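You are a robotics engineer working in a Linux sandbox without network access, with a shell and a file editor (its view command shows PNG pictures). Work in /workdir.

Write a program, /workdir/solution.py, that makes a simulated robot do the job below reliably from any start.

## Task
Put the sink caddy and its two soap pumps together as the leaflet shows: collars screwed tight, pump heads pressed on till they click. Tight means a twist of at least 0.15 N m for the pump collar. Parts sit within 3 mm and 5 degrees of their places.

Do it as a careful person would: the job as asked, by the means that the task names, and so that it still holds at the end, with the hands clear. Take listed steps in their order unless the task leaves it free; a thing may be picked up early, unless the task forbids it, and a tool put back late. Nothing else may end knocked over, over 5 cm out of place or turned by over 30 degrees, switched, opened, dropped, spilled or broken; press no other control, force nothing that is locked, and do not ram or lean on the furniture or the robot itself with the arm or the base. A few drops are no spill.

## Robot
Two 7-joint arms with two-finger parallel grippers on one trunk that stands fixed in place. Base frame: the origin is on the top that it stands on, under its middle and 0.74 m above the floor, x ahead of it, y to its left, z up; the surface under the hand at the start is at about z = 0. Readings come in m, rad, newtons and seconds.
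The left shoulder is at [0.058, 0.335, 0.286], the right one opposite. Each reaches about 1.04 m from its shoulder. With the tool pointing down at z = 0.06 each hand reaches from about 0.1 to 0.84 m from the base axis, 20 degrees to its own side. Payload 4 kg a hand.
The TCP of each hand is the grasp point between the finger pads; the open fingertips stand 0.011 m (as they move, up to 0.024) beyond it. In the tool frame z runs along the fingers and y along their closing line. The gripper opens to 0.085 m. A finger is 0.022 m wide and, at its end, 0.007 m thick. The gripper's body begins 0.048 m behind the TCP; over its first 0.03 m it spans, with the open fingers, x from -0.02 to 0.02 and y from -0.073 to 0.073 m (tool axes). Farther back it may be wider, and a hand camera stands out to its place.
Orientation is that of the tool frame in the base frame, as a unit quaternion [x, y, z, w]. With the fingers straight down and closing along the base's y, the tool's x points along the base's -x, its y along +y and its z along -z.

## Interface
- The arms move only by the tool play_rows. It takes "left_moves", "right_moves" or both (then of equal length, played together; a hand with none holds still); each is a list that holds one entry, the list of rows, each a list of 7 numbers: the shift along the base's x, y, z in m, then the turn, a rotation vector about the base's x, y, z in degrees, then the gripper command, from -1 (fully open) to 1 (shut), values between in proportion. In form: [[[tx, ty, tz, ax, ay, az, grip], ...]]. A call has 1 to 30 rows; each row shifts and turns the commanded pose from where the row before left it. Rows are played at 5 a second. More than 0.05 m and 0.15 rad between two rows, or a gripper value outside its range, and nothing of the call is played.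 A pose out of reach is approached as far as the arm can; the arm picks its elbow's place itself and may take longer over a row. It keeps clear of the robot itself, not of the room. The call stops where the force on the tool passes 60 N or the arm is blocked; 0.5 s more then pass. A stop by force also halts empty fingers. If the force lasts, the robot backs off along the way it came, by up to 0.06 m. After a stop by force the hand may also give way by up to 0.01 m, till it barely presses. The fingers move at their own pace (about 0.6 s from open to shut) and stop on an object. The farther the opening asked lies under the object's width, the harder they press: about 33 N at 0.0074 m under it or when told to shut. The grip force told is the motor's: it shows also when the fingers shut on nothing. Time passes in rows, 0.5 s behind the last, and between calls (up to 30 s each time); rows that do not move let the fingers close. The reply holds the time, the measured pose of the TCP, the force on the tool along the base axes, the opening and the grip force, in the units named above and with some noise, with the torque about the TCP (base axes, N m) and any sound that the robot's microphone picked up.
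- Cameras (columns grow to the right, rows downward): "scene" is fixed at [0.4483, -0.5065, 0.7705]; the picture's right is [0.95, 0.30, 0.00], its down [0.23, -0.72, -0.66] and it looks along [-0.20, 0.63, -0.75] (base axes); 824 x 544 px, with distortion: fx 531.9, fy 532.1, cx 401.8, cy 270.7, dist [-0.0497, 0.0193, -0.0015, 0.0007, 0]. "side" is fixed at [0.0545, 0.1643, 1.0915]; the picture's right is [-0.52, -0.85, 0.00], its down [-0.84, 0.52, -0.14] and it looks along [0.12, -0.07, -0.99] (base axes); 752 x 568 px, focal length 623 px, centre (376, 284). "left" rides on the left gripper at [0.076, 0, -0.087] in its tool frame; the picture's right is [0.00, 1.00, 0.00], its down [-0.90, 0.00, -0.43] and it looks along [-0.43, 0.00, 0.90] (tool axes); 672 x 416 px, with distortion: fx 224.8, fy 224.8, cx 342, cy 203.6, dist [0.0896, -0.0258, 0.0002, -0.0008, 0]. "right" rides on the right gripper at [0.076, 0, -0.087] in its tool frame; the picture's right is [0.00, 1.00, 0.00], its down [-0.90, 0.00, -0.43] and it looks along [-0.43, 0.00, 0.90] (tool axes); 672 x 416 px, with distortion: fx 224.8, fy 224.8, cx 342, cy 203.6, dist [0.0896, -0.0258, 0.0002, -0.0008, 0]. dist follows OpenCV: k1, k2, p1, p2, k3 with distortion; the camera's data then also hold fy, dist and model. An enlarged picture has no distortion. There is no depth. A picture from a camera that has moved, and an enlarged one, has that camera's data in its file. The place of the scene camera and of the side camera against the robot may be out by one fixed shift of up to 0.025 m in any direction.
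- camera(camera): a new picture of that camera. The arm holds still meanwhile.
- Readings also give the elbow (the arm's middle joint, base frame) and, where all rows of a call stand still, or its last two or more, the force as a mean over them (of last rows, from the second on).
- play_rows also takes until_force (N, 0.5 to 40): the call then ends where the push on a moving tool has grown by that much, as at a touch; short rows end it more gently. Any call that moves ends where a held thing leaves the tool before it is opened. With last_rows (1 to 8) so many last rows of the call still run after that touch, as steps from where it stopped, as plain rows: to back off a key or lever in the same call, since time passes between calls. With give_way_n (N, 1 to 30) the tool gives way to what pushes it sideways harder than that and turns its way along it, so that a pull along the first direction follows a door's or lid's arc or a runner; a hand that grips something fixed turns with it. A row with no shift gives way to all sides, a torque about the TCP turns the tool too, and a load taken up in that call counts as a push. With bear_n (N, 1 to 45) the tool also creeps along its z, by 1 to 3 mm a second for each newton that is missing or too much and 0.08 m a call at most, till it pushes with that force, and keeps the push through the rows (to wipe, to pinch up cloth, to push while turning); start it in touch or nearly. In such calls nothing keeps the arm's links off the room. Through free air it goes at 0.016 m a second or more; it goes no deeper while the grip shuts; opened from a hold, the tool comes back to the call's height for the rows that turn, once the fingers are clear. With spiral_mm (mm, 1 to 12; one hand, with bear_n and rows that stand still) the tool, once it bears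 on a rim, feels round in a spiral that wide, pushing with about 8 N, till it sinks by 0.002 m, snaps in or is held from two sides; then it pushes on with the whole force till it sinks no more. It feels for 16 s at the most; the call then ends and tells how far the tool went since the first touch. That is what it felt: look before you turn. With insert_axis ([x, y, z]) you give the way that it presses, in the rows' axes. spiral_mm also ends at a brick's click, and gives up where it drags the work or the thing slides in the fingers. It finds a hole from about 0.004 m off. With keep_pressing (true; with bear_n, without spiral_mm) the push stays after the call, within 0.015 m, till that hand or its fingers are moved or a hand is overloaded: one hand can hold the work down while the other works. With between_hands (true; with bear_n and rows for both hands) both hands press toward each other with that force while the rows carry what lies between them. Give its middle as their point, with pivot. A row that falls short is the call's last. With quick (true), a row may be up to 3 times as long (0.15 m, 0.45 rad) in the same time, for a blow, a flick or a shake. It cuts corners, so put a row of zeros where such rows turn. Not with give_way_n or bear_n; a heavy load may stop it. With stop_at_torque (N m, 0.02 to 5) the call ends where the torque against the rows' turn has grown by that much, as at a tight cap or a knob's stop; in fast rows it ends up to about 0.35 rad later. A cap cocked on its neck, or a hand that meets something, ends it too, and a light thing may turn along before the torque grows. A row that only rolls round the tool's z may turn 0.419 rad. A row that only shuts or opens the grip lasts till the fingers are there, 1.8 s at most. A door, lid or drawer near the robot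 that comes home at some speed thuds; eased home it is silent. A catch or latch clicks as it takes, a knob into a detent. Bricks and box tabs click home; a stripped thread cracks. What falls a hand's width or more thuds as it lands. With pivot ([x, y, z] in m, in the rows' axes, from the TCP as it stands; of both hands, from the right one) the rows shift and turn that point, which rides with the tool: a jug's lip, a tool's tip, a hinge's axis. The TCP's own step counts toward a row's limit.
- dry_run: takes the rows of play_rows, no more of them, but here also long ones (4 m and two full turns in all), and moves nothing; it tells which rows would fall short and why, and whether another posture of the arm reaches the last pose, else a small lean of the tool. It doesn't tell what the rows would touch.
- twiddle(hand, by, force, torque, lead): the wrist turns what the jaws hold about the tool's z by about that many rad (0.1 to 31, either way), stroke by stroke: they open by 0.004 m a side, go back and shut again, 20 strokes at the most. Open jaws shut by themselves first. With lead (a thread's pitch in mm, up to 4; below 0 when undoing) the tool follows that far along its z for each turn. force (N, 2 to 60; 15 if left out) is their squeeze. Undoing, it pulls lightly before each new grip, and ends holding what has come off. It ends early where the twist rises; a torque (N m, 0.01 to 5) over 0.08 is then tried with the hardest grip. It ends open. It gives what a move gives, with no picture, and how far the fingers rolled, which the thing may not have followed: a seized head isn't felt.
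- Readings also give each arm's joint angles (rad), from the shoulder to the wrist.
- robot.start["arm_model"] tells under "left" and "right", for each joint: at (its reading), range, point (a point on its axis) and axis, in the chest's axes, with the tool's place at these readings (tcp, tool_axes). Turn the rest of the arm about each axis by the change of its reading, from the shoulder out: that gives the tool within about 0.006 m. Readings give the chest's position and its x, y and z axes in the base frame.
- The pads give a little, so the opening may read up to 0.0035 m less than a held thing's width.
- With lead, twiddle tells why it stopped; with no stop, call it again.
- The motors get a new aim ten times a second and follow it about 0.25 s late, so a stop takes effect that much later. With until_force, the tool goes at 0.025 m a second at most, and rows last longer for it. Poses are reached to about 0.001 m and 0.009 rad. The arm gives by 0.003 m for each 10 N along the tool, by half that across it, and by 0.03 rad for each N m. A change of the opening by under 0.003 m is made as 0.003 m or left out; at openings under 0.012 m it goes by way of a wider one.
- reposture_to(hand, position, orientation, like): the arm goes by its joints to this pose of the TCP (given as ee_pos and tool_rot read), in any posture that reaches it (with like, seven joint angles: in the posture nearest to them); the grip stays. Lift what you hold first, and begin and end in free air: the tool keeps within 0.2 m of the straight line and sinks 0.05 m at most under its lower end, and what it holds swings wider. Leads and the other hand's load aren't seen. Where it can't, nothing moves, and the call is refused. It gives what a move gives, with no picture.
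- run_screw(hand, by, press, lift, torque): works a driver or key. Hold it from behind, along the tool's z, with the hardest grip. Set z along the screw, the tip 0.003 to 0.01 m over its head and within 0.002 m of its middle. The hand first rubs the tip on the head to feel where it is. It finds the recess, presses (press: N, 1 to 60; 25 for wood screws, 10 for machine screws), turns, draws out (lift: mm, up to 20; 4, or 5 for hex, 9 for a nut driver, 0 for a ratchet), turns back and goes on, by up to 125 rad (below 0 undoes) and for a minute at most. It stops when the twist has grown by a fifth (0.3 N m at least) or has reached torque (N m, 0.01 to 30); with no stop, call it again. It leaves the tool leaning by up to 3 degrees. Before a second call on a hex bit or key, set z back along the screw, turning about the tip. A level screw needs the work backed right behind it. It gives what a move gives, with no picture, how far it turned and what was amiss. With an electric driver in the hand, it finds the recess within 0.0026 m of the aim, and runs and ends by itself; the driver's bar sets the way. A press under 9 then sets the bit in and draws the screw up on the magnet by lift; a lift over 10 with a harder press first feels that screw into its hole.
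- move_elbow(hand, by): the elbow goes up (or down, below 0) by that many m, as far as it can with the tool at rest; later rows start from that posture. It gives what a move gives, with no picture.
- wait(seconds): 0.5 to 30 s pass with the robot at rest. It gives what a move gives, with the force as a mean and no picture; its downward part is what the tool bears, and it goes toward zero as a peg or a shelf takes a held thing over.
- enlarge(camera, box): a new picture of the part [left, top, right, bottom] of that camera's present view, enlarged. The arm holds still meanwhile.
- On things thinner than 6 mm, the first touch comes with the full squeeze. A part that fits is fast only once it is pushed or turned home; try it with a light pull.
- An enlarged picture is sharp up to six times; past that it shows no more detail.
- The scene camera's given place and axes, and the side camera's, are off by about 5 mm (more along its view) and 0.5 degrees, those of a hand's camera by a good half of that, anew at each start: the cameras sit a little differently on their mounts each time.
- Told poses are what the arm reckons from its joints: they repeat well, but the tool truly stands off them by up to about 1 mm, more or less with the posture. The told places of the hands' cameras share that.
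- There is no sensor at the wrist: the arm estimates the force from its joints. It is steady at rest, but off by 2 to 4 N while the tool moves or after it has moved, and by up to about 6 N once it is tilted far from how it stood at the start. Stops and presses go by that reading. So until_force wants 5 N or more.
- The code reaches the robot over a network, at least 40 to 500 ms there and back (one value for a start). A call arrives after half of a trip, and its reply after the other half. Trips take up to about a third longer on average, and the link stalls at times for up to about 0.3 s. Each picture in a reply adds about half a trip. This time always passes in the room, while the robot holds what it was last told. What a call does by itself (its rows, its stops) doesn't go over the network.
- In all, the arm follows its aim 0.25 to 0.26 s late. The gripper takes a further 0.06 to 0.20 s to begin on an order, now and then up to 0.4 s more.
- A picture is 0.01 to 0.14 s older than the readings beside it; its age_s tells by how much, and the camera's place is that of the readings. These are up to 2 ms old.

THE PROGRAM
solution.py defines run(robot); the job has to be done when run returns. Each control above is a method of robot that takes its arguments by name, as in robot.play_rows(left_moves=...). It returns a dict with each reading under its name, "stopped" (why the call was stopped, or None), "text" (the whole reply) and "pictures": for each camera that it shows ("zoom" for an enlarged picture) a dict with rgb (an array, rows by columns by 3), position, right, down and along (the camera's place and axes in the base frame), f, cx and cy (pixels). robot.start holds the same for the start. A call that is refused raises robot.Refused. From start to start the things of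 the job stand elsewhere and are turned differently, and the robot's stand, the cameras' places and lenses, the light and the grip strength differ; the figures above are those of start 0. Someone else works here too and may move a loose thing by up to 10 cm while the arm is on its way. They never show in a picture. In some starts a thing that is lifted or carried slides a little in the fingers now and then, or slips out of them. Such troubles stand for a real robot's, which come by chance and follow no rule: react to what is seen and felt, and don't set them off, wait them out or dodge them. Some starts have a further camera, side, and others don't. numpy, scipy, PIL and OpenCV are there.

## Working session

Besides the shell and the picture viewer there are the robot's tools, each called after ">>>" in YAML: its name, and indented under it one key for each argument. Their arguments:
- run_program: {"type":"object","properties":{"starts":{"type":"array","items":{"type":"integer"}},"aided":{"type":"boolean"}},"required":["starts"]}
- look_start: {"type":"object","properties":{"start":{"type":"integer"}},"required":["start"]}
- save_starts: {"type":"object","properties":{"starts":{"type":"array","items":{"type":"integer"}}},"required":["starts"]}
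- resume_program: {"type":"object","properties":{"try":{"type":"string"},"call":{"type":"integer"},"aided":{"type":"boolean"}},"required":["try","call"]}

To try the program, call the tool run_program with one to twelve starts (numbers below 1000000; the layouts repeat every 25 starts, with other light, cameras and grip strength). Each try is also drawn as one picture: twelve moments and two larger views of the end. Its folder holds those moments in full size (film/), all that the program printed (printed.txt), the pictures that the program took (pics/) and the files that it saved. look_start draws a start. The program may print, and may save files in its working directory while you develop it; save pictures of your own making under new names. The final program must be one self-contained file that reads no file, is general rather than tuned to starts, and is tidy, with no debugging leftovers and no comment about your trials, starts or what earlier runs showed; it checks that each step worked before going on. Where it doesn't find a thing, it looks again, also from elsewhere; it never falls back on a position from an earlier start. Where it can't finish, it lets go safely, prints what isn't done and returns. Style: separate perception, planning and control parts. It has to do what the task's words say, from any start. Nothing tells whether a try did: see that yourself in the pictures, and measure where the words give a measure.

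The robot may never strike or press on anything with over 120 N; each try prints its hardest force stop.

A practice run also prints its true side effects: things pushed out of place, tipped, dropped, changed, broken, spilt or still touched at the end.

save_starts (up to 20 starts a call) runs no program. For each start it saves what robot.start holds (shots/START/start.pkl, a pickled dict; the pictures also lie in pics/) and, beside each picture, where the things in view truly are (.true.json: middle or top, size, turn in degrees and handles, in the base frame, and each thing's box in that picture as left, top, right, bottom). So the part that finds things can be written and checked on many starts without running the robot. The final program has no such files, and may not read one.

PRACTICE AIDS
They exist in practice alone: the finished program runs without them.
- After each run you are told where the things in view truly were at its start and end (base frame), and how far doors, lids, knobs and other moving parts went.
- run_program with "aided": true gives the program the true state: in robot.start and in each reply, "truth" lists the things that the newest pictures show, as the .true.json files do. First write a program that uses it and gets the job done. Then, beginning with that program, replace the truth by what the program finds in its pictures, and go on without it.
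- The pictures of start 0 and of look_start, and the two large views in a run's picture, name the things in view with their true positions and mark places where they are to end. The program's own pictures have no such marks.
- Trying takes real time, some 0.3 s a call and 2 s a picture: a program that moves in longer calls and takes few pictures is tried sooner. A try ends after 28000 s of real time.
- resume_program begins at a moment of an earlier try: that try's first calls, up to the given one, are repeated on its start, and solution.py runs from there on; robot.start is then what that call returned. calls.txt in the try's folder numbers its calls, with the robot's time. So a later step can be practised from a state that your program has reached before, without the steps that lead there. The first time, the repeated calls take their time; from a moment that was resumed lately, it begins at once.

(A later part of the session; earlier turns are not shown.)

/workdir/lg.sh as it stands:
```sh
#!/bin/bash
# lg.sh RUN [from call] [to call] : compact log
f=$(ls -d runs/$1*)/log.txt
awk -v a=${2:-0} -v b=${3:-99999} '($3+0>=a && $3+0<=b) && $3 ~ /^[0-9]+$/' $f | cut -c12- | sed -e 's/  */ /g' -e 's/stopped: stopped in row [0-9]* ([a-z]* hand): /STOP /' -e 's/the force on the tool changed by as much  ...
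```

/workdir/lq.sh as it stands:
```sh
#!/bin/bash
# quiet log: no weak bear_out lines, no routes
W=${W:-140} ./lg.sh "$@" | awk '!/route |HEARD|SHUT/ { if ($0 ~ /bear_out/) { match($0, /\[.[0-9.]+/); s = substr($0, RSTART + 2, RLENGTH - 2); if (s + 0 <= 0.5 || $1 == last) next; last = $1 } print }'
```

>>> run_program:
  starts: [108,109,110,111,125,126,128,130]
  aided: true

```text
start 108: the program ran to its end; ended at 1098 s after 684 calls; force stops 0; side effects: none; picture: runs/028_start108/film.png
truly, at the start (base frame, m): sink caddy middle [0.157, -0.015, 0.018], turned 92.0 degrees; amber soap bottle middle [0.29, -0.244, 0.052], turned -121.0 degrees; pump barrel middle [0.274, -0.47, 0.072], turned 170.0 degrees; pump spring middle [0.176, -0.188, 0.013], turned -165.0 degrees; pump plunger middle [0.185, -0.454, 0.041], turned 170.0 degrees; green soap bottle middle [0.393, -0.616, 0.052], turned 112.0 degrees; pump barrel middle [0.23, -0.462, 0.072], turned 170.0 degrees; pump spring middle [0.148, -0.542, 0.013], turned -74.0 degrees; pump plunger middle [0.146, -0.448, 0.041], turned 170.0 degrees; brush cup middle [0.298, 0.039, 0.024], turned -107.0 degrees; pot brush middle [0.381, -0.174, 0.041], turned -138.0 degrees; pump collar middle [0.371, -0.324, 0.015], turned -137.0 degrees; pump head middle [0.469, -0.381, 0.012], turned 147.0 degrees; pump collar middle [0.277, -0.144, 0.015], turned -87.0 degrees; pump head middle [0.505, -0.486, 0.012], turned 25.0 degrees; leaflet middle [0.553, 0.048, 0.133], turned -92.0 degrees
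truly, at the end (base frame, m): sink caddy middle [0.157, -0.015, 0.018], turned 92.0 degrees; amber soap bottle middle [0.155, 0.061, 0.06], turned -179.0 degrees; pump barrel middle [0.155, 0.061, 0.071], turned 170.0 degrees; pump spring middle [0.155, 0.062, 0.095], turned -160.0 degrees; pump plunger middle [0.159, -0.09, 0.135], turned -164.0 degrees; green soap bottle middle [0.159, -0.09, 0.06], turned -88.0 degrees; pump barrel middle [0.16, -0.09, 0.071], turned -109.0 degrees; pump plunger middle [0.154, 0.061, 0.135], turned -175.0 degrees; brush cup middle [0.156, -0.016, 0.032], turned -137.0 degrees; pot brush middle [0.156, -0.015, 0.053], turned -156.0 degrees; pump collar middle [0.155, 0.061, 0.114], turned -152.0 degrees; pump head middle [0.146, -0.09, 0.161], turned -88.0 degrees; pump collar middle [0.159, -0.09, 0.114], turned -96.0 degrees; pump head middle [0.141, 0.061, 0.161], turned -88.0 degrees; fan housing middle [0.29, 0.718, 0.042], turned -90.0 degrees; fan grille middle [0.294, 0.952, 0.015], turned -75.0 degrees
All steps are done.

start 109: the program ran to its end; ended at 1304 s after 760 calls; force stops 0; side effects: none; picture: runs/028_start109/film.png
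truly, at the start (base frame, m): sink caddy middle [0.137, -0.087, 0.018], turned 107.0 degrees; amber soap bottle middle [0.266, -0.321, 0.052], turned 94.0 degrees; pump barrel middle [0.26, -0.45, 0.072], turned 168.0 degrees; pump spring middle [0.292, -0.141, 0.013], turned -178.0 degrees; pump plunger middle [0.171, -0.432, 0.041], turned 168.0 degrees; green soap bottle middle [0.153, -0.652, 0.052], turned 136.0 degrees; pump barrel middle [0.216, -0.441, 0.072], turned 168.0 degrees; pump spring middle [0.392, -0.436, 0.013], turned 59.0 degrees; pump plunger middle [0.132, -0.423, 0.041], turned 168.0 degrees; brush cup middle [0.094, 0.147, 0.024], turned -55.0 degrees; pot brush middle [0.268, 0.013, 0.041], turned 6.0 degrees; pump collar middle [0.349, 0.047, 0.015], turned -85.0 degrees; pump head middle [0.436, -0.2, 0.012], turned 83.0 degrees; pump collar middle [0.416, -0.557, 0.015], turned 17.0 degrees; pump head middle [0.441, -0.283, 0.012], turned 150.0 degrees; leaflet middle [0.541, 0.05, 0.133], turned -95.0 degrees
truly, at the end (base frame, m): sink caddy middle [0.137, -0.087, 0.018], turned 107.0 degrees; pump barrel middle [0.114, -0.013, 0.071], turned -143.0 degrees; pump spring middle [0.114, -0.013, 0.095], turned -175.0 degrees; pump plunger middle [0.16, -0.16, 0.135], turned -163.0 degrees; green soap bottle middle [0.16, -0.159, 0.06], turned -164.0 degrees; pump barrel middle [0.16, -0.159, 0.071], turned 126.0 degrees; pump spring middle [0.159, -0.159, 0.095], turned 111.0 degrees; pump plunger middle [0.114, -0.013, 0.135], turned -153.0 degrees; brush cup middle [0.137, -0.087, 0.032], turned -45.0 degrees; pot brush middle [0.137, -0.087, 0.053], turned -6.0 degrees; pump collar middle [0.16, -0.159, 0.114], turned -111.0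 degrees; pump head middle [0.147, -0.164, 0.161], turned -73.0 degrees; pump collar middle [0.114, -0.014, 0.114], turned 5.0 degrees; fan housing middle [0.24, 0.768, 0.042], turned -90.0 degrees; fan grille middle [0.244, 1.002, 0.015], turned -75.0 degrees
Setback: the head is not where it was.
All steps are done.

start 110: the program ran to its end; ended at 1091 s after 708 calls; force stops 0; side effects: none; picture: runs/028_start110/film.png
truly, at the start (base frame, m): sink caddy middle [0.247, -0.522, 0.018], turned 104.0 degrees; amber soap bottle middle [0.409, -0.609, 0.052], turned -161.0 degrees; pump barrel middle [0.348, -0.77, 0.072], turned 180.0 degrees; pump spring middle [0.234, -0.305, 0.013], turned 12.0 degrees; pump plunger middle [0.258, -0.77, 0.041], turned 180.0 degrees; green soap bottle middle [0.054, -0.655, 0.052], turned -159.0 degrees; pump barrel middle [0.304, -0.77, 0.072], turned 180.0 degrees; pump spring middle [0.151, -0.854, 0.013], turned 112.0 degrees; pump plunger middle [0.218, -0.77, 0.041], turned 180.0 degrees; brush cup middle [0.356, -0.338, 0.024], turned 151.0 degrees; pot brush middle [0.169, -0.261, 0.041], turned 158.0 degrees; pump collar middle [0.128, -0.413, 0.015], turned 130.0 degrees; pump head middle [0.5, -0.71, 0.012], turned -175.0 degrees; pump collar middle [0.399, -0.87, 0.015], turned 110.0 degrees; pump head middle [0.186, -0.938, 0.012], turned 3.0 degrees; thumb nut middle [0.385, -0.054, 0.008], turned 180.0 degrees
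truly, at the end (base frame, m): sink caddy middle [0.261, -0.551, 0.018], turned 45.0 degrees; amber soap bottle middle [0.207, -0.605, 0.06], turned -136.0 degrees; pump barrel middle [0.314, -0.498, 0.071], turned -174.0 degrees; pump spring middle [0.315, -0.498, 0.095], turned -22.0 degrees; pump plunger middle [0.315, -0.497, 0.135], turned -96.0 degrees; green soap bottle middle [0.315, -0.497, 0.06], turned -134.0 degrees; pump barrel middle [0.208, -0.605, 0.071], turned 174.0 degrees; pump spring middle [0.208, -0.605, 0.095], turned 114.0 degrees; pump plunger middle [0.207, -0.605, 0.135], turned -175.0 degrees; brush cup middle [0.261, -0.55, 0.032], turned 106.0 degrees; pot brush middle [0.262, -0.55, 0.053], turned 92.0 degrees; pump collar middle [0.315, -0.497, 0.114], turned 115.0 degrees; pump head middle [0.217, -0.615, 0.161], turned 45.0 degrees; pump collar middle [0.207, -0.605, 0.114], turned 96.0 degrees; pump head middle [0.325, -0.507, 0.161], turned 45.0 degrees; drip stand middle [0.282, -0.77, 0.038], turned -90.0 degrees
Setback: the cup slipped out of the right hand.
All steps are done.

start 111: the program ran to its end; ended at 1523 s after 910 calls; force stops 0; side effects: none; picture: runs/028_start111/film.png
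truly, at the start (base frame, m): sink caddy middle [0.226, 0.199, 0.018], turned -30.0 degrees; amber soap bottle middle [0.402, 0.184, 0.052], turned 163.0 degrees; pump barrel middle [0.261, 0.047, 0.072], turned -147.0 degrees; pump spring middle [0.309, 0.514, 0.013], turned -88.0 degrees; pump plunger middle [0.186, -0.003, 0.041], turned -147.0 degrees; green soap bottle middle [0.443, 0.052, 0.052], turned -56.0 degrees; pump barrel middle [0.224, 0.023, 0.072], turned -147.0 degrees; pump spring middle [0.037, -0.064, 0.013], turned 49.0 degrees; pump plunger middle [0.152, -0.025, 0.041], turned -147.0 degrees; brush cup middle [0.205, 0.347, 0.024], turned -72.0 degrees; pot brush middle [0.112, 0.417, 0.041], turned 8.0 degrees; pump collar middle [0.284, 0.427, 0.015], turned 9.0 degrees; pump head middle [0.254, 0.49, 0.012], turned -71.0 degrees; pump collar middle [0.238, -0.148, 0.015], turned -73.0 degrees; pump head middle [0.274, -0.307, 0.012], turned -94.0 degrees; drip stand middle [0.206, 0.011, 0.038], turned -57.0 degrees
truly, at the end (base frame, m): sink caddy middle [0.304, -0.168, 0.018], turned 41.0 degrees; amber soap bottle middle [0.362, -0.119, 0.06], turned -139.0 degrees; pump barrel middle [0.248, -0.219, 0.071], turned -146.0 degrees; pump spring middle [0.362, -0.119, 0.095], turned -81.0 degrees; pump plunger middle [0.247, -0.219, 0.135], turned -147.0 degrees; green soap bottle middle [0.248, -0.219, 0.06], turned -138.0 degrees; pump barrel middle [0.362, -0.119, 0.071], turned -150.0 degrees; pump spring middle [0.247, -0.219, 0.095], turned 157.0 degrees; pump plunger middle [0.362, -0.119, 0.135], turned -149.0 degrees; brush cup middle [0.305, -0.168, 0.032], turned 110.0 degrees; pot brush middle [0.303, -0.167, 0.053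], turned -4.0 degrees; pump collar middle [0.362, -0.119, 0.114], turned -3.0 degrees; pump head middle [0.238, -0.209, 0.161], turned -138.0 degrees; pump collar middle [0.248, -0.219, 0.114], turned -106.0 degrees; pump head middle [0.353, -0.109, 0.161], turned -139.0 degrees; impeller middle [0.213, 0.84, 0.013], turned -180.0 degrees
Setback: the caddy is not where it was.
Setback: the green bottle cannot be fitted as it is held.
Setback: the green bottle is not where it was.
Setback: the collar is not where it was.
Setback: the brush slipped out of the left hand.
Setback: the brush slipped out of the right hand.
All steps are done.

start 125: the program ran to its end; ended at 1107 s after 688 calls; force stops 0; side effects: none; picture: runs/028_start125/film.png
truly, at the start (base frame, m): sink caddy middle [0.3, 0.078, 0.018], turned -168.0 degrees; amber soap bottle middle [0.216, 0.221, 0.052], turned -105.0 degrees; pump barrel middle [0.224, -0.188, 0.072], turned 153.0 degrees; pump spring middle [0.14, 0.229, 0.013], turned -145.0 degrees; pump plunger middle [0.143, -0.147, 0.041], turned 153.0 degrees; green soap bottle middle [0.311, -0.231, 0.052], turned -24.0 degrees; pump barrel middle [0.184, -0.168, 0.072], turned 153.0 degrees; pump spring middle [0.415, -0.238, 0.013], turned 7.0 degrees; pump plunger middle [0.108, -0.129, 0.041], turned 153.0 degrees; brush cup middle [0.207, 0.382, 0.024], turned 62.0 degrees; pot brush middle [0.374, 0.276, 0.041], turned 76.0 degrees; pump collar middle [0.296, 0.287, 0.015], turned 55.0 degrees; pump head middle [0.368, 0.349, 0.012], turned -153.0 degrees; pump collar middle [0.098, 0.074, 0.015], turned -171.0 degrees; pump head middle [0.492, -0.011, 0.012], turned -60.0 degrees; thumb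 nut middle [0.385, 0.608, 0.008], turned 180.0 degrees
truly, at the end (base frame, m): sink caddy middle [0.301, 0.077, 0.018], turned -168.0 degrees; amber soap bottle middle [0.375, 0.093, 0.06], turned -79.0 degrees; pump barrel middle [0.227, 0.062, 0.071], turned 151.0 degrees; pump spring middle [0.227, 0.063, 0.095], turned -130.0 degrees; pump plunger middle [0.227, 0.062, 0.135], turned 162.0 degrees; green soap bottle middle [0.226, 0.062, 0.06], turned -78.0 degrees; pump barrel middle [0.375, 0.093, 0.071], turned 151.0 degrees; pump spring middle [0.375, 0.094, 0.095], turned 1.0 degrees; pump plunger middle [0.375, 0.093, 0.135], turned -170.0 degrees; brush cup middle [0.3, 0.077, 0.032], turned 96.0 degrees; pot brush middle [0.3, 0.077, 0.053], turned 78.0 degrees; pump collar middle [0.375, 0.093, 0.114], turned 42.0 degrees; pump head middle [0.224, 0.075, 0.161], turned -168.0 degrees; pump collar middle [0.226, 0.062, 0.114], turned 175.0 degrees; pump head middle [0.372, 0.107, 0.161], turned -168.0 degrees; impeller middle [0.264, 0.69, 0.013], turned 180.0 degrees
All steps are done.

start 126: the program ran to its end; ended at 1210 s after 772 calls; force stops 0; side effects: none; picture: runs/028_start126/film.png
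truly, at the start (base frame, m): sink caddy middle [0.315, -0.424, 0.018], turned 178.0 degrees; amber soap bottle middle [0.377, -0.204, 0.052], turned 5.0 degrees; pump barrel middle [0.29, -0.597, 0.072], turned 149.0 degrees; pump spring middle [0.224, -0.11, 0.013], turned 17.0 degrees; pump plunger middle [0.213, -0.551, 0.041], turned 149.0 degrees; green soap bottle middle [0.155, -0.843, 0.052], turned 154.0 degrees; pump barrel middle [0.252, -0.575, 0.072], turned 149.0 degrees; pump spring middle [0.433, -0.598, 0.013], turned 100.0 degrees; pump plunger middle [0.179, -0.53, 0.041], turned 149.0 degrees; brush cup middle [0.023, -0.223, 0.024], turned 119.0 degrees; pot brush middle [0.148, -0.251, 0.041], turned 95.0 degrees; pump collar middle [0.306, -0.239, 0.015], turned -88.0 degrees; pump head middle [0.499, -0.453, 0.012], turned 133.0 degrees; pump collar middle [0.294, -0.681, 0.015], turned 76.0 degrees; pump head middle [0.206, -0.759, 0.012], turned -19.0 degrees; leaflet middle [0.551, -0.083, 0.133], turned -86.0 degrees
truly, at the end (base frame, m): sink caddy middle [0.348, -0.468, 0.018], turned 176.0 degrees; amber soap bottle middle [0.424, -0.473, 0.06], turned 88.0 degrees; pump barrel middle [0.423, -0.473, 0.071], turned 146.0 degrees; pump spring middle [0.273, -0.463, 0.095], turned -45.0 degrees; pump plunger middle [0.273, -0.463, 0.135], turned 145.0 degrees; green soap bottle middle [0.272, -0.464, 0.06], turned 176.0 degrees; pump barrel middle [0.272, -0.464, 0.071], turned 147.0 degrees; pump spring middle [0.423, -0.473, 0.095], turned 116.0 degrees; pump plunger middle [0.424, -0.473, 0.135], turned 146.0 degrees; brush cup middle [0.348, -0.469, 0.032], turned 73.0 degrees; pot brush middle [0.348, -0.467, 0.053],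 turned 166.0 degrees; pump collar middle [0.272, -0.464, 0.114], turned -113.0 degrees; pump head middle [0.274, -0.45, 0.161], turned 176.0 degrees; pump collar middle [0.424, -0.473, 0.114], turned 48.0 degrees; pump head middle [0.425, -0.459, 0.161], turned 176.0 degrees; fan grille middle [0.244, 0.802, 0.015], turned -75.0 degrees
Setback: the fingers met something beside the caddy.
Setback: the caddy is not where it was.
All steps are done.

start 128: the program ran to its end; ended at 1272 s after 737 calls; force stops 0; side effects: none; picture: runs/028_start128/film.png
truly, at the start (base frame, m): sink caddy middle [0.178, 0.095, 0.018], turned -139.0 degrees; amber soap bottle middle [0.274, 0.028, 0.052], turned -159.0 degrees; pump barrel middle [0.102, -0.218, 0.072], turned 135.0 degrees; pump spring middle [0.297, 0.262, 0.013], turned 130.0 degrees; pump plunger middle [0.038, -0.155, 0.041], turned 135.0 degrees; green soap bottle middle [-0.141, 0.018, 0.052], turned 85.0 degrees; pump barrel middle [0.071, -0.187, 0.072], turned 135.0 degrees; pump spring middle [0.135, -0.124, 0.013], turned -89.0 degrees; pump plunger middle [0.01, -0.127, 0.041], turned 135.0 degrees; brush cup middle [0.171, 0.258, 0.024], turned 63.0 degrees; pot brush middle [0.515, 0.256, 0.041], turned 94.0 degrees; pump collar middle [0.377, 0.221, 0.015], turned 112.0 degrees; pump head middle [0.286, -0.136, 0.012], turned -92.0 degrees; pump collar middle [0.054, 0.114, 0.015], turned 164.0 degrees; pump head middle [0.213, -0.045, 0.012], turned -155.0 degrees; leaflet middle [0.54, -0.003, 0.133], turned -143.0 degrees
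truly, at the end (base frame, m): sink caddy middle [0.178, 0.095, 0.018], turned -139.0 degrees; amber soap bottle middle [0.121, 0.044, 0.06], turned 132.0 degrees; pump barrel middle [0.236, 0.144, 0.071], turned 81.0 degrees; pump spring middle [0.121, 0.043, 0.095], turned 130.0 degrees; pump plunger middle [0.236, 0.144, 0.135], turned 30.0 degrees; green soap bottle middle [0.236, 0.145, 0.06], turned 131.0 degrees; pump barrel middle [0.121, 0.044, 0.071], turned 4.0 degrees; pump spring middle [0.235, 0.145, 0.095], turned 178.0 degrees; pump plunger middle [0.121, 0.044, 0.135], turned 133.0 degrees; brush cup middle [0.177, 0.094, 0.032], turned -103.0 degrees; pot brush middle [0.177, 0.095, 0.053], turned 116.0 degrees; pump collar middle [0.236, 0.145, 0.114], turned 111.0 degrees; pump head middle [0.245, 0.134, 0.161], turned 42.0 degrees; pump collar middle [0.121, 0.044, 0.114], turned 136.0 degrees; pump head middle [0.13, 0.033, 0.161], turned 42.0 degrees
Setback: the collar is not where it was.
All steps are done.

start 130: the program ran to its end; ended at 1385 s after 754 calls; force stops 0; side effects: none; picture: runs/028_start130/film.png
truly, at the start (base frame, m): sink caddy middle [0.316, 0.165, 0.018], turned -127.0 degrees; amber soap bottle middle [0.208, -0.031, 0.052], turned 114.0 degrees; pump barrel middle [0.158, -0.162, 0.072], turned 134.0 degrees; pump spring middle [0.522, 0.351, 0.013], turned -12.0 degrees; pump plunger middle [0.095, -0.097, 0.041], turned 134.0 degrees; green soap bottle middle [0.001, 0.112, 0.052], turned 110.0 degrees; pump barrel middle [0.127, -0.13, 0.072], turned 134.0 degrees; pump spring middle [-0.085, 0.128, 0.013], turned -31.0 degrees; pump plunger middle [0.067, -0.069, 0.041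], turned 134.0 degrees; brush cup middle [0.607, 0.276, 0.024], turned -174.0 degrees; pot brush middle [0.239, 0.443, 0.041], turned -83.0 degrees; pump collar middle [0.113, 0.226, 0.015], turned -45.0 degrees; pump head middle [0.206, 0.193, 0.012], turned -21.0 degrees; pump collar middle [0.03, -0.175, 0.015], turned 169.0 degrees; pump head middle [-0.259, 0.007, 0.012], turned -80.0 degrees; grease filter middle [0.552, 0.46, 0.009], turned 135.0 degrees
truly, at the end (base frame, m): sink caddy middle [0.316, 0.165, 0.018], turned -128.0 degrees; amber soap bottle middle [0.27, 0.106, 0.06], turned 142.0 degrees; pump barrel middle [0.363, 0.226, 0.071], turned -178.0 degrees; pump spring middle [0.27, 0.107, 0.095], turned 3.0 degrees; pump plunger middle [0.27, 0.106, 0.135], turned 136.0 degrees; green soap bottle middle [0.363, 0.226, 0.06], turned 141.0 degrees; pump barrel middle [0.27, 0.106, 0.071], turned -118.0 degrees; pump spring middle [0.362, 0.225, 0.095], turned -71.0 degrees; pump plunger middle [0.363, 0.226, 0.135], turned 134.0 degrees; brush cup middle [0.316, 0.166, 0.032], turned 120.0 degrees; pot brush middle [0.316, 0.165, 0.053], turned 149.0 degrees; pump collar middle [0.363, 0.226, 0.114], turned -86.0 degrees; pump head middle [0.281, 0.097, 0.161], turned 53.0 degrees; pump collar middle [0.27, 0.106, 0.114], turned 108.0 degrees; pump head middle [0.374, 0.217, 0.161], turned 53.0 degrees
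truly, parts that move: window handle turns from 0 (shut) to 90 (open) degrees: 0 at the start, 0 to 0 on the way, 0 at the end
Setback: the right arm was stopped: it fell short of its aim.
All steps are done.
```

```bash
cd /workdir; python3 dev/t_end.py "028_*"; cat dev/t_end.py | head -30; for k in 109 110 111 126 128 130; do echo "== $k"; W=170 ./lq.sh 028_start$k | grep -B4 -A3 -E "Setback" | cut -c1-170; done
```

```text
028_start108 head tilt 0 r 14.0 z 0.161 plunger 0 | head tilt 2 r 13.0 z 0.161 plunger 1 | put tilts ['0', '15']
028_start109 head tilt 1 r 13.6 z 0.161 plunger 0 | head tilt 1 r 13.9 z 0.161 plunger 1 | put tilts ['0', '30']
028_start110 head tilt 0 r 14.1 z 0.161 plunger 0 | head tilt 1 r 14.1 z 0.161 plunger 0 | put tilts ['0', '0']
028_start111 head tilt 1 r 13.5 z 0.161 plunger 0 | head tilt 2 r 14.1 z 0.161 plunger 0 | put tilts ['0', '-15']
028_start125 head tilt 1 r 14.3 z 0.161 plunger 0 | head tilt 1 r 13.2 z 0.161 plunger 0 | put tilts ['0', '0']
028_start126 head tilt 1 r 14.0 z 0.161 plunger 0 | head tilt 2 r 14.1 z 0.161 plunger 0 | put tilts ['0', '-15']
028_start128 head tilt 2 r 14.2 z 0.161 plunger 1 | head tilt 0 r 14.2 z 0.161 plunger 1 | put tilts ['0', '-15']
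028_start130 head tilt 2 r 14.2 z 0.161 plunger 1 | head tilt 2 r 14.2 z 0.161 plunger 0 | put tilts ['0', '15']
import pickle, glob, sys, numpy as np, re
for d in sorted(glob.glob("/workdir/runs/" + sys.argv[1])):
    try: T = pickle.load(open(d + "/rec/end_scene.pkl", "rb"))
    except Exception: continue
    out = []
    for b in (t for t in T if "soap bottle" in t["name"]):
        near = lambda n, r: [t for t in T if t["name"] == n and np.hypot(*np.subtract(t["centre"], b["centre"])[:2]) < r and t["centre"][2] > 0.06]
        h, p = near("pump head", 0.025), near("pump plunger", 0.01)
        if h: out.append("head tilt %s r %.1f z %.3f plunger %s" % (h[0].get("tilt"), 1000 * np.hypot(*np.subtract(h[0]["centre"], b["centre"])[:2]), h[0]["centre"][2], p and p[0].get("tilt")))
    log = open(d + "/log.txt").read()
    print(d.split("/")[-1], " | ".join(out), "| put tilts", re.findall(r"dock put head \w+ \[[^\]]* 0\.14\d*\s*\] tilt (-?\d+)", log))
== 109
 586 1008 dock get head right [ 0.4342 -0.2964 -0.0002] tilt 0 cost 0.6
 594 1026 m171 measure head sup ['0.80'] change 0.5 -2.2 0.2 -0.1 -0.0 -1.4 err 1.2 0.2 0.0 yaw 0.3 tilt 0.1/0
 597 1029 m172 measure head sup ['0.80', '0.01'] change 0.0 0.0 0.1 -0.0 0.0 -0.0 err 24.7 70.1 0.1 yaw 8.2 tilt 0.1/0
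 597 1029 m173 measure head sup ['0.02'] change -0.1 -0.1 0.0 0.0 -0.0 0.8 err 24.8 70.3 0.0 yaw 9.1 tilt 0.1/0
 597 1029 PRINT Setback: the head is not where it was.
 600 1032 scan p148 right [ 0.4357 -0.2943 0.1631]
 601 1032 m174 bear_out head sup ['0.53'] change -2.3 2.3 -0.1 -0.1 0.2 -5.8 err -0.9 -2.1 3.7 yaw -1.6 tilt 28.2/0
 601 1032 carved 12 (array([1., 0., 0.]), np.float64(0.6900000000000002))
== 110
 623 968 m228 measure cup sup ['0.86', '0.86'] change -0.0 0.0 0.2 -0.0 0.0 0.0 err -0.0 -0.1 -0.1 yaw 0.0 tilt 0.2/0
 628 977 grip cup 0.0508
 630 979 dock put cup right [ 0.2602 -0.5498 0.0217] tilt -0 cost 2.6
 631 980 STOP the held thing left the tool; the commanded pose is now the {} [ 0.383 -0.4168 0.2012] F [-0.2, 0.0, -0.4]
 631 980 PRINT Setback: the cup slipped out of the right hand.
 634 985 scan p164 right [ 0.383 -0.4171 0.2012]
 635 985 m229 bear_out cup sup ['0.82'] change -0.6 2.4 -0.6 -0.0 0.0 0.0 err 0.4 0.2 -0.6 yaw 0.0 tilt 0.0/0
 635 985 carved 10 (array([1., 0., 0.]), np.float64(0.73))
== 111
 180 244 STOP it sank and bears again, or is held from two sides; the com {'bear_n': 8, 'spiral_mm': 3, 'insert_axis': [0, 0, -1]} [ 0.3422 -0.0345 0.1011] F [-0.9, 0.2, 
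 181 245 STOP touch {'until_force': 6.0} [ 0.3424 -0.0344 0.1003] F [-0.2, 0.4, -0.6]
 181 245 lower (None, -0.01) {'step': 0.003} left 11.6
 185 249 m128 measure caddy sup ['0.12'] change -4.1 -1.7 -0.1 0.0 -0.0 0.3 true tilt 34 centre err [ 30.4357 -37.3917 -79.7625]
 185 249 PRINT Setback: the caddy is not where it was.
 187 250 scan p093 right [ 0.3437 -0.0357 0.2158]
 191 254 scan p095 right [ 0.3514 -0.0857 0.3404]
 195 259 scan p097 right [ 0.42 -0.0281 0.3397]
--
 246 353 m153 measure_held green bottle sup ['0.13'] change 4.2 -0.0 3.9 0.0 2.5 -0.1 err -0.3 31.9 27.9 yaw 0.1 tilt 82.2/19
 246 353 m154 measure_held green bottle sup ['0.29'] change 2.6 0.0 4.8 -0.0 8.0 0.1 err -0.2 30.3 31.5 yaw -0.2 tilt 97.7/19
 246 353 m155 measure_held green bottle sup ['0.26'] change 1.7 0.0 5.7 -0.0 2.7 0.3 err -0.1 29.1 32.0 yaw -0.4 tilt 102.4/19
 248 358 STOP touch {'until_force': 6.0} [0.1105 0.13 0.0982] F [-1.0, -0.1, 0.3]
 250 360 PRINT Setback: the green bottle cannot be fitted as it is held.
 250 360 STEP green bottle rss 322 MB
 251 362 dock get green bottle right [0.11 0.13 0. ] tilt -15 cost 0.7
 254 366 m156 measure green bottle sup ['0.10'] change -0.4 1.5 0.0 -0.0 -0.0 -2.4 err -0.4 32.5 0.0 yaw -2.4 tilt 0.0/0
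 254 366 PRINT Setback: the green bottle is not where it was.
 257 369 scan p121 right [0.1131 0.1297 0.2178]
 258 369 m157 bear_out green bottle sup ['0.76'] change -0.3 2.2 0.8 -0.0 -0.2 0.0 err -0.5 -0.1 0.8 yaw 0.0 tilt 0.2/0
 258 369 carved 31 (array([1., 0., 0.]), np.float64(0.6800000000000002))
--
 580 888 confirm collar for the amber bottle [-0.3757 -0.811 1.0682] yaw 140.0
 580 888 STEP collar for the green bottle rss 337 MB
 581 891 dock get collar left [ 0.2382 -0.1479 -0.0001] tilt -15 cost 1.6
 585 898 m213 measure collar sup ['0.08'] change 0.2 -0.9 0.0 -0.0 -0.0 0.0 err -122.1 -29.5 -99.0 yaw 0.0 tilt 0.0/0
 585 898 PRINT Setback: the collar is not where it was.
 588 901 scan p173 left [ 0.2354 -0.145 0.1685]
 595 912 scan p179 left [ 0.1261 -0.0444 0.3398]
 597 914 m219 bear_out collar sup ['0.68'] change -0.2 0.8 0.4 -0.0 0.0 0.0 err 0.6 0.2 0.4 yaw 0.0 tilt 0.0/0
--
 836 1373 grip brush 0.0329
 838 1376 dock put brush left [ 0.3048 -0.167 0.0095] tilt -45 cost 3.6
 840 1384 reposture dq 0.86 extra -0.7 off-like 0.36
 840 1384 stopped: stopped (left hand): the held thing left the tool; the commanded pose is now the measured {'hand': 'left', 'position': [0.14774969369512442, 0.00491496
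 840 1384 PRINT Setback: the brush slipped out of the left hand.
 843 1388 scan p215 left [0.2336 0.0784 0.2573]
 844 1388 m291 bear_out brush sup ['0.70'] change -0.2 0.2 -0.3 0.0 -2.2 4.4 true tilt 91 centre err [ 0.7232 0.4018 -0.4682]
 844 1388 carved 34 (array([1., 0., 0.]), np.float64(0.6800000000000002))
--
 863 1439 m316 measure_held brush sup ['0.41'] change -4.5 -0.0 -7.4 0.0 -8.3 0.1 true tilt 93 centre err [ 8.7475 -0.1756 -19.3365]
 863 1439 m317 measure_held brush sup ['0.29'] change 1.4 0.0 -2.8 -0.0 -2.7 -0.0 true tilt 93 centre err [ 21.7734 -0.2059 -27.3188]
 863 1439 m318 measure_held brush sup ['0.24'] change -2.9 -0.0 -0.4 0.0 -2.8 0.0 true tilt 93 centre err [ 22.3307 -0.1704 -30.3025]
 863 1439 m319 measure_held brush sup ['0.25'] change -2.7 -0.0 1.2 -0.0 2.1 0.0 true tilt 93 centre err [ 30.1212 -0.1565 -31.667 ]
 864 1443 PRINT Setback: the brush slipped out of the right hand.
 867 1449 short right [0.1712 0.1258 0.1601] [ 1.306 0.539 0.002 1.632 -0.045 0.991 -1.274] {}
 870 1451 scan p220 right [0.1703 0.1299 0.1694]
 871 1451 m320 bear_out brush sup ['0.55'] change -1.2 1.4 -0.5 -0.0 -1.2 -13.4 true tilt 91 centre err [-1.7258 -0.4004 -0.6547]
== 126
 125 119 dock get caddy right [ 0.3148 -0.424 -0.0004] tilt -15 cost 1.2
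 129 128 m121 measure caddy sup ['0.93'] change -0.7 1.1 -0.1 0.1 -0.0 0.0 err -1.3 -0.9 -0.5 yaw -0.3 tilt 0.1/0
 132 131 m122 measure caddy sup ['0.95', '0.95'] change 0.1 -0.1 0.0 0.1 0.0 0.0 err -1.1 -0.8 -0.4 yaw -0.3 tilt 0.2/0
 136 137 STOP touch {'until_force': 8} [ 0.3152 -0.4249 0.0481] F [0.1, 1.4, 3.1]
 136 137 PRINT Setback: the fingers met something beside the caddy.
 137 138 site [ 0.3139 -0.4248 -0.0004] -2 inf
 137 138 site [ 0.3139 -0.4248 -0.0004] 178 inf
 137 138 site [ 0.38 -0.43 0. ] 105 2.6
 137 138 site [ 0.38 -0.43 0. ] -75 2.4
 137 138 dock get caddy right [ 0.3139 -0.4248 -0.0004] tilt 0 cost 3.4
 140 152 m123 measure caddy sup ['0.04'] change 0.1 -1.7 0.0 0.0 0.0 -0.0 err -33.1 41.9 -0.4 yaw 1.7 tilt 0.2/0
 140 152 PRINT Setback: the caddy is not where it was.
 142 153 scan p109 right [ 0.3139 -0.4249 0.1567]
 144 155 m124 bear_out caddy sup ['0.95'] change 2.1 -1.2 -0.3 0.0 -0.0 -3.4 err -0.1 0.1 -0.3 yaw 0.6 tilt 0.0/0
 144 155 carved 12 (array([1., 0., 0.]), np.float64(0.6800000000000002))
== 128
 370 549 dock get collar right [ 0.3781 0.221 -0. ] tilt 0 cost 0.4
 378 577 m137 measure collar sup ['0.65'] change 0.2 -0.4 -0.1 -0.0 0.1 0.0 err 1.3 0.4 -0.1 yaw 0.0 tilt 0.1/0
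 381 580 m138 measure collar sup ['0.65', '0.02'] change 0.0 -0.0 -0.0 -0.0 0.1 0.0 err -37.7 -91.6 -0.1 yaw 0.0 tilt 0.1/0
 381 580 m139 measure collar sup ['0.02'] change 0.2 -0.2 0.1 -0.0 0.0 0.0 err -37.9 -91.4 0.0 yaw 0.0 tilt 0.1/0
 381 580 PRINT Setback: the collar is not where it was.
 384 584 scan p115 right [0.3781 0.2211 0.1661]
 385 584 m140 bear_out collar sup ['0.53'] change 0.0 2.8 -0.8 -0.0 0.0 0.0 err 0.7 -1.9 -0.8 yaw 0.0 tilt 180.0/0
 385 584 carved 10 (array([ 0.7133, -0.7009, 0. ]), np.float64(0.5371338674154458))
== 130
 643 1165 short right [0.3658 0.225 0.1837] [ 0.937 0.862 0.002 0.958 -0.276 1.318 1.632] {'until_force': 12}
 644 1169 short right [0.3664 0.2264 0.1784] [ 0.935 0.864 -0.003 0.972 -0.276 1.293 1.637] {'until_force': 18}
 646 1172 short right [0.365 0.2235 0.1796] [ 0.939 0.866 -0.005 0.962 -0.262 1.314 1.621] {}
 646 1172 confirm head for the green bottle [0. 0. 0.] yaw 0.0
 646 1172 PRINT Setback: the right arm was stopped: it fell short of its aim.
 648 1175 STEP head for the green bottle rss 324 MB
 648 1175 STEP cup rss 324 MB
 649 1191 dock get cup left [0.6067 0.2773 0.0003] tilt -15 cost 1.0
```

```bash
cd /workdir; W=210 ./lg.sh 028_start111 140 260 | grep -v "bear_out.*\['0\.[0-4]" | cut -c1-210
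```

```text
 140 173 m101 measure_held amber bottle sup ['0.64'] change 0.2 0.0 0.8 0.1 0.2 0.1 err -0.0 0.5 0.8 yaw 0.0 tilt 0.2/0
 140 173 m102 measure_held amber bottle sup ['0.73'] change 0.0 0.0 1.9 0.1 -0.0 0.1 err -0.2 0.6 -0.3 yaw 0.0 tilt 0.1/0
 144 180 STOP touch {'until_force': 6.0} [ 0.4542 -0.1438 0.1117] F [-0.7, -0.6, 0.5]
 144 180 lower (0.034, -0.01) {'step': 0.003} left 21.6
 145 198 short right [ 0.4507 -0.1438 0.0892] [ 0.534 0.579 0.141 1.861 -0.129 0.716 -1.058] {'bear_n': 8, 'spiral_mm': 3, 'insert_axis': [0, 0, -1]}
 146 199 STOP touch {'until_force': 6.0} [ 0.4507 -0.1436 0.0893] F [-1.0, 1.2, 0.3]
 146 199 lower (None, -0.01) {'step': 0.003} left -0.8
 151 204 m103 measure amber bottle sup ['0.76'] change 0.7 -0.5 2.5 0.0 -0.0 2.4 err -0.2 0.2 1.3 yaw 0.3 tilt 0.0/0
 152 205 confirm amber bottle [-2.4974 -0.4253 1.663 ] yaw -87.6
 152 205 STEP green bottle rss 317 MB
 153 206 dock get green bottle right [ 0.4435 0.0526 -0.0004] tilt 0 cost 0.1
 156 210 m104 measure green bottle sup ['0.76'] change 0.4 0.2 0.8 -0.1 0.1 1.3 err -0.0 0.5 0.3 yaw -0.2 tilt 0.2/0
 159 212 m105 measure green bottle sup ['0.77', '0.78'] change -0.1 0.2 0.7 -0.0 -0.0 0.0 err 0.0 0.3 1.0 yaw -0.2 tilt 0.2/0
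 164 221 grip green bottle 0.0520
 166 224 dock put green bottle right [ 0.3461 -0.0356 0.0076] tilt 0 cost 0.1
 170 227 m106 measure caddy sup ['0.89'] change -2.2 1.5 -0.3 -0.0 0.0 -0.3 err -1.0 0.8 -0.7 yaw -0.5 tilt 0.1/0
 173 230 m107 measure caddy sup ['0.89', '0.89'] change 0.0 -0.0 0.0 -0.0 0.0 -0.0 err -0.9 0.8 -0.6 yaw -0.5 tilt 0.1/0
 174 230 m108 measure_held green bottle sup ['0.27'] change -0.1 -0.1 0.2 -0.0 -0.1 -0.1 err -0.8 1.3 20.7 yaw -0.4 tilt 0.4/1
 174 230 m109 measure_held green bottle sup ['0.28'] change -0.2 -0.1 2.8 0.0 -0.0 -0.1 err -0.8 1.3 18.1 yaw -0.4 tilt 0.4/1
 174 230 m110 measure_held green bottle sup ['0.08'] change 5.5 0.0 1.8 0.0 1.4 -0.0 err -8.3 9.0 38.1 yaw -0.9 tilt 98.6/1
 174 230 m111 measure_held green bottle sup ['0.12'] change -2.4 -0.0 -0.1 -0.0 0.0 0.0 err -13.9 14.8 37.6 yaw -0.9 tilt 90.0/1
 174 230 m112 measure_held green bottle sup ['0.27'] change -7.4 -0.0 -5.6 -0.0 3.9 0.1 err -17.1 18.0 39.0 yaw -0.9 tilt 76.2/1
 174 230 m113 measure_held green bottle sup ['0.23'] change -4.0 0.0 -5.7 -0.0 2.2 -0.1 err -14.2 15.0 36.8 yaw -0.7 tilt 67.8/1
 174 230 m114 measure_held green bottle sup ['0.28'] change -3.6 0.0 -6.4 0.0 -2.8 -0.2 err -13.6 14.2 36.3 yaw -0.4 tilt 62.8/1
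 174 230 m115 measure_held green bottle sup ['0.13'] change 2.9 0.0 7.9 0.0 2.4 0.0 err -7.3 7.8 18.4 yaw -0.6 tilt 47.6/1
 174 230 m116 measure_held green bottle sup ['0.47'] change -6.7 -0.0 3.0 0.0 2.0 -0.3 err -12.6 13.2 21.4 yaw -0.3 tilt 38.1/1
 174 230 m117 measure_held green bottle sup ['0.39'] change -5.4 -0.0 2.0 -0.0 -4.3 -0.2 err -11.1 11.7 21.7 yaw -0.3 tilt 34.3/1
 174 230 m118 measure_held green bottle sup ['0.37'] change -3.4 -0.1 4.1 -0.0 -8.7 -0.0 err -8.7 9.3 18.8 yaw -0.5 tilt 28.8/1
 174 230 m119 measure_held green bottle sup ['0.29'] change -2.0 0.0 4.6 0.0 -11.4 -0.0 err -0.5 0.8 16.5 yaw -0.4 tilt 8.6/1
 174 230 m120 measure_held green bottle sup ['0.18'] change -0.7 -0.0 10.4 0.0 -1.6 0.0 err 4.3 -4.0 12.4 yaw -0.4 tilt 28.3/1
 174 230 m121 measure_held green bottle sup ['0.14'] change 1.5 -0.0 2.9 0.0 2.8 -0.1 err 8.2 -7.9 22.4 yaw -0.3 tilt 42.8/1
 174 230 m122 measure_held green bottle sup ['0.13'] change 1.8 -0.0 7.2 -0.0 6.7 0.1 err 10.2 -10.0 21.1 yaw -0.3 tilt 56.7/1
 174 230 m123 measure_held green bottle sup ['0.16'] change 1.8 -0.0 8.1 -0.0 -1.4 -0.0 err 10.5 -10.2 20.7 yaw -0.2 tilt 58.6/1
 174 230 m124 measure_held green bottle sup ['0.11'] change 1.1 -0.1 4.7 -0.0 3.6 0.2 err 11.2 -10.9 28.0 yaw -0.4 tilt 73.6/1
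 174 230 m125 measure_held green bottle sup ['0.10'] change 0.1 -0.1 4.1 -0.0 -2.1 -0.1 err 10.8 -10.3 29.8 yaw -0.1 tilt 77.9/1
 174 230 m126 measure_held green bottle sup ['0.09'] change -1.8 -0.0 -0.8 -0.0 -5.9 -0.1 err 9.7 -9.2 36.5 yaw -0.1 tilt 84.1/1
 174 230 m127 measure_held green bottle sup ['0.05'] change -0.9 0.0 -0.5 0.0 -0.2 0.1 err 10.1 -9.7 40.8 yaw -0.1 tilt 99.7/1
 175 233 short right [ 0.3417 -0.0316 0.1298] [ 0.913 0.461 0.136 1.902 -0.08 0.78 -1.524] {}
 179 238 STOP touch {'until_force': 6.0} [ 0.3442 -0.0343 0.1197] F [-0.5, 1.9, -1.1]
 179 238 lower (0.034, -0.01) {'step': 0.003} left 31.0
 180 244 STOP it sank and bears again, or is held from two sides; the com {'bear_n': 8, 'spiral_mm': 3, 'insert_axis': [0, 0, -1]} [ 0.3422 -0.0345 0.1011] F [-0.9, 0.2, 0.0]
 181 245 STOP touch {'until_force': 6.0} [ 0.3424 -0.0344 0.1003] F [-0.2, 0.4, -0.6]
 181 245 lower (None, -0.01) {'step': 0.003} left 11.6
 185 249 m128 measure caddy sup ['0.12'] change -4.1 -1.7 -0.1 0.0 -0.0 0.3 true tilt 34 centre err [ 30.4357 -37.3917 -79.7625]
 185 249 PRINT Setback: the caddy is not where it was.
 187 250 scan p093 right [ 0.3437 -0.0357 0.2158]
 191 254 scan p095 right [ 0.3514 -0.0857 0.3404]
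 195 259 scan p097 right [ 0.42 -0.0281 0.3397]
 199 264 scan p099 right [ 0.4199 -0.0278 0.3407]
 202 268 HEARD ['heard: thud']
 203 268 scan p101 right [ 0.3509 -0.0854 0.3441]
 205 272 scan p102 right [0.2956 0.0772 0.3368]
 207 274 m133 bear_out caddy sup ['0.89'] change 10.7 -18.0 -0.6 0.1 -0.0 -8.9 
 209 277 scan p104 right [ 0.5014 -0.1693 0.3396]
 212 283 scan p105 left [0.2498 0.3297 0.3404]
 214 296 route right 3 off 0.06
 215 296 scan p106 right [-0.0348 -0.1658 0.3396]
 217 300 scan p107 left [0.4176 0.4607 0.3395]
 219 304 scan p108 left [0.3391 0.8154 0.3402]
 221 309 scan p109 left [0.1258 0.7039 0.3398]
 225 316 scan p111 left [-0.0058 0.7048 0.3396]
 227 322 route right 3 off 0.10
 228 322 scan p112 right [-0.2308 -0.085 0.3404]
 230 326 scan p113 left [0.1582 0.8823 0.3409]
 232 329 scan p114 left [0.4884 0.6891 0.3396]
 234 332 scan p115 right [-0.2316 -0.0861 0.339 ]
 236 336 scan p116 left [0.2946 0.738 0.3395]
 239 344 route right 4 off 0.02
 240 344 scan p117 right [ 0.155 -0.1647 0.34 ]
 242 346 m135 bear_out caddy sup ['0.76'] change 0.2 3.8 -0.2 0.0 -0.0 -8.9 
 242 346 carved 30 (array([1., 0., 0.]), np.float64(0.6800000000000002))
 242 346 STEP green bottle rss 322 MB
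 242 346 dock put green bottle right [0.11 0.13 0. ] tilt 0 cost 0.1
 246 353 m136 measure_held green bottle sup ['0.02'] change -0.0 -0.0 0.0 -0.0 -0.0 0.0 err -0.2 11.3 17.6 yaw 0.3 tilt 0.5/19
 246 353 m137 measure_held green bottle sup ['0.15'] change -0.0 -0.0 5.1 0.0 0.3 -0.0 err -0.2 11.3 12.5 yaw 0.3 tilt 0.4/19
 246 353 m138 measure_held green bottle sup ['0.17'] change -3.8 0.0 -4.1 0.0 3.8 -0.0 err 0.1 -8.8 40.1 yaw 0.8 tilt 96.5/19
 246 353 m139 measure_held green bottle sup ['0.15'] change -2.0 -0.0 -0.4 -0.0 2.4 0.0 err -0.0 -7.1 33.9 yaw 0.6 tilt 87.9/19
 246 353 m140 measure_held green bottle sup ['0.18'] change -2.5 0.0 1.9 -0.0 6.3 0.0 err -0.0 -7.1 27.7 yaw 0.6 tilt 74.0/19
 246 353 m141 measure_held green bottle sup ['0.21'] change -2.0 0.0 -1.8 -0.0 -0.8 -0.1 err 0.0 -6.3 30.6 yaw 0.6 tilt 71.1/19
 246 353 m142 measure_held green bottle sup ['0.27'] change -1.4 -0.0 0.4 -0.0 1.2 0.0 err -0.1 -4.3 25.2 yaw 0.5 tilt 59.0/19
 246 353 m143 measure_held green bottle sup ['0.35'] change 1.8 0.0 0.6 -0.0 0.0 0.1 err -0.1 0.4 23.0 yaw 0.4 tilt 50.2/19
 246 353 m144 measure_held green bottle sup ['0.45'] change -4.3 -0.0 1.8 -0.0 5.8 0.1 err -0.2 -2.3 18.8 yaw 0.3 tilt 34.5/19
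 246 353 m145 measure_held green bottle sup ['0.42'] change -1.8 0.1 8.5 0.0 7.8 0.0 err -0.1 3.1 10.3 yaw 0.4 tilt 22.5/19
 246 353 m146 measure_held green bottle sup ['0.68'] change -4.9 0.1 11.2 -0.1 1.0 -0.2 err -0.0 1.0 7.3 yaw 0.5 tilt 19.2/19
 246 353 m147 measure_held green bottle sup ['0.15'] change 0.8 0.0 3.6 0.0 -5.3 0.0 err -0.2 16.2 14.5 yaw 0.3 tilt 14.5/19
 246 353 m148 measure_held green bottle sup ['0.18'] change -1.3 -0.0 -6.8 0.0 7.4 -0.0 err -0.2 20.1 27.7 yaw 0.2 tilt 37.2/19
 246 353 m149 measure_held green bottle sup ['0.16'] change -3.2 -0.0 -6.3 0.0 0.6 -0.2 err -0.2 18.9 27.9 yaw 0.4 tilt 40.4/19
 246 353 m150 measure_held green bottle sup ['0.15'] change -1.1 0.0 -5.9 0.0 -4.3 -0.3 err -0.2 22.0 28.5 yaw 0.4 tilt 45.4/19
 246 353 m151 measure_held green bottle sup ['0.07'] change 3.1 0.0 10.1 0.0 3.4 -0.1 err -0.3 29.2 16.5 yaw 0.2 tilt 63.1/19
 246 353 m152 measure_held green bottle sup ['0.09'] change -4.0 -0.0 -7.7 0.0 -5.2 -0.0 err -0.2 22.3 34.8 yaw 0.1 tilt 64.6/19
 246 353 m153 measure_held green bottle sup ['0.13'] change 4.2 -0.0 3.9 0.0 2.5 -0.1 err -0.3 31.9 27.9 yaw 0.1 tilt 82.2/19
 246 353 m154 measure_held green bottle sup ['0.29'] change 2.6 0.0 4.8 -0.0 8.0 0.1 err -0.2 30.3 31.5 yaw -0.2 tilt 97.7/19
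 246 353 m155 measure_held green bottle sup ['0.26'] change 1.7 0.0 5.7 -0.0 2.7 0.3 err -0.1 29.1 32.0 yaw -0.4 tilt 102.4/19
 248 358 STOP touch {'until_force': 6.0} [0.1105 0.13 0.0982] F [-1.0, -0.1, 0.3]
 250 360 PRINT Setback: the green bottle cannot be fitted as it is held.
 250 360 STEP green bottle rss 322 MB
 251 362 dock get green bottle right [0.11 0.13 0. ] tilt -15 cost 0.7
 254 366 m156 measure green bottle sup ['0.10'] change -0.4 1.5 0.0 -0.0 -0.0 -2.4 err -0.4 32.5 0.0 yaw -2.4 tilt 0.0/0
 254 366 PRINT Setback: the green bottle is not where it was.
 257 369 scan p121 right [0.1131 0.1297 0.2178]
 258 369 m157 bear_out green bottle sup ['0.76'] change -0.3 2.2 0.8 -0.0 -0.2 0.0 err -0.5 -0.1 0.8 yaw 0.0 tilt 0.2/0
 258 369 carved 31 (array([1., 0., 0.]), np.float64(0.6800000000000002))
 258 369 STEP green bottle rss 337 MB
 259 373 dock get green bottle left [0.1097 0.0989 0.0008] tilt -15 cost 1.8
```

```bash
cd /workdir; W=210 ./lg.sh 028_start130 628 650; sed -n 640,650p runs/028_start130/calls.txt | cut -c1-260
```

```text
 630 1146 route right 4 off 0.04
 634 1149 m193 measure plunger sup ['0.57'] change 0.7 1.5 0.1 0.8 0.1 0.0 err -0.1 0.8 -0.4 yaw 0.0 tilt 0.9/0
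 637 1152 m194 measure plunger sup ['0.54', '0.40'] change 0.0 -0.1 0.7 -0.2 -0.2 -0.0 err -0.1 0.7 0.3 yaw 0.0 tilt 0.7/0
 637 1152 m195 measure plunger sup ['0.44'] change 0.1 -0.1 -0.1 -0.1 0.5 -0.0 err -0.1 0.6 -0.5 yaw 0.0 tilt 1.4/0
 638 1152 m196 measure_held head sup ['0.69'] change -0.1 -0.0 -0.2 -0.0 -0.1 0.3 err -0.3 0.2 0.9 yaw -0.8 tilt 0.1/0
 638 1152 m197 measure_held head sup ['0.69'] change -0.0 -0.0 -0.3 -0.0 -0.2 0.4 err -0.3 0.2 0.9 yaw -0.9 tilt 0.1/0
 642 1161 STOP touch {'until_force': 6.0} [0.3653 0.2241 0.1891] F [3.1, 0.5, 3.5]
 642 1161 lower (0.02, 0.0) {'step': 0.002} left 10.1
 643 1165 short right [0.3658 0.225 0.1837] [ 0.937 0.862 0.002 0.958 -0.276 1.318 1.632] {'until_force': 12}
 644 1169 HEARD ['heard: snap']
 644 1169 short right [0.3664 0.2264 0.1784] [ 0.935 0.864 -0.003 0.972 -0.276 1.293 1.637] {'until_force': 18}
 646 1172 short right [0.365 0.2235 0.1796] [ 0.939 0.866 -0.005 0.962 -0.262 1.314 1.621] {}
 646 1172 confirm head for the green bottle [0. 0. 0.] yaw 0.0
 646 1172 PRINT Setback: the right arm was stopped: it fell short of its aim.
 648 1175 STEP head for the green bottle rss 324 MB
 648 1175 STEP cup rss 324 MB
 649 1191 dock get cup left [0.6067 0.2773 0.0003] tilt -15 cost 1.0
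640 1157.1 s play_rows
641 1158.5 s play_rows
642 1161.0 s play_rows
643 1165.1 s play_rows
644 1169.1 s play_rows
645 1171.2 s play_rows
646 1172.4 s play_rows
647 1173.5 s play_rows
648 1174.7 s play_rows
649 1191.4 s play_rows
650 1200.8 s reposture_to
```

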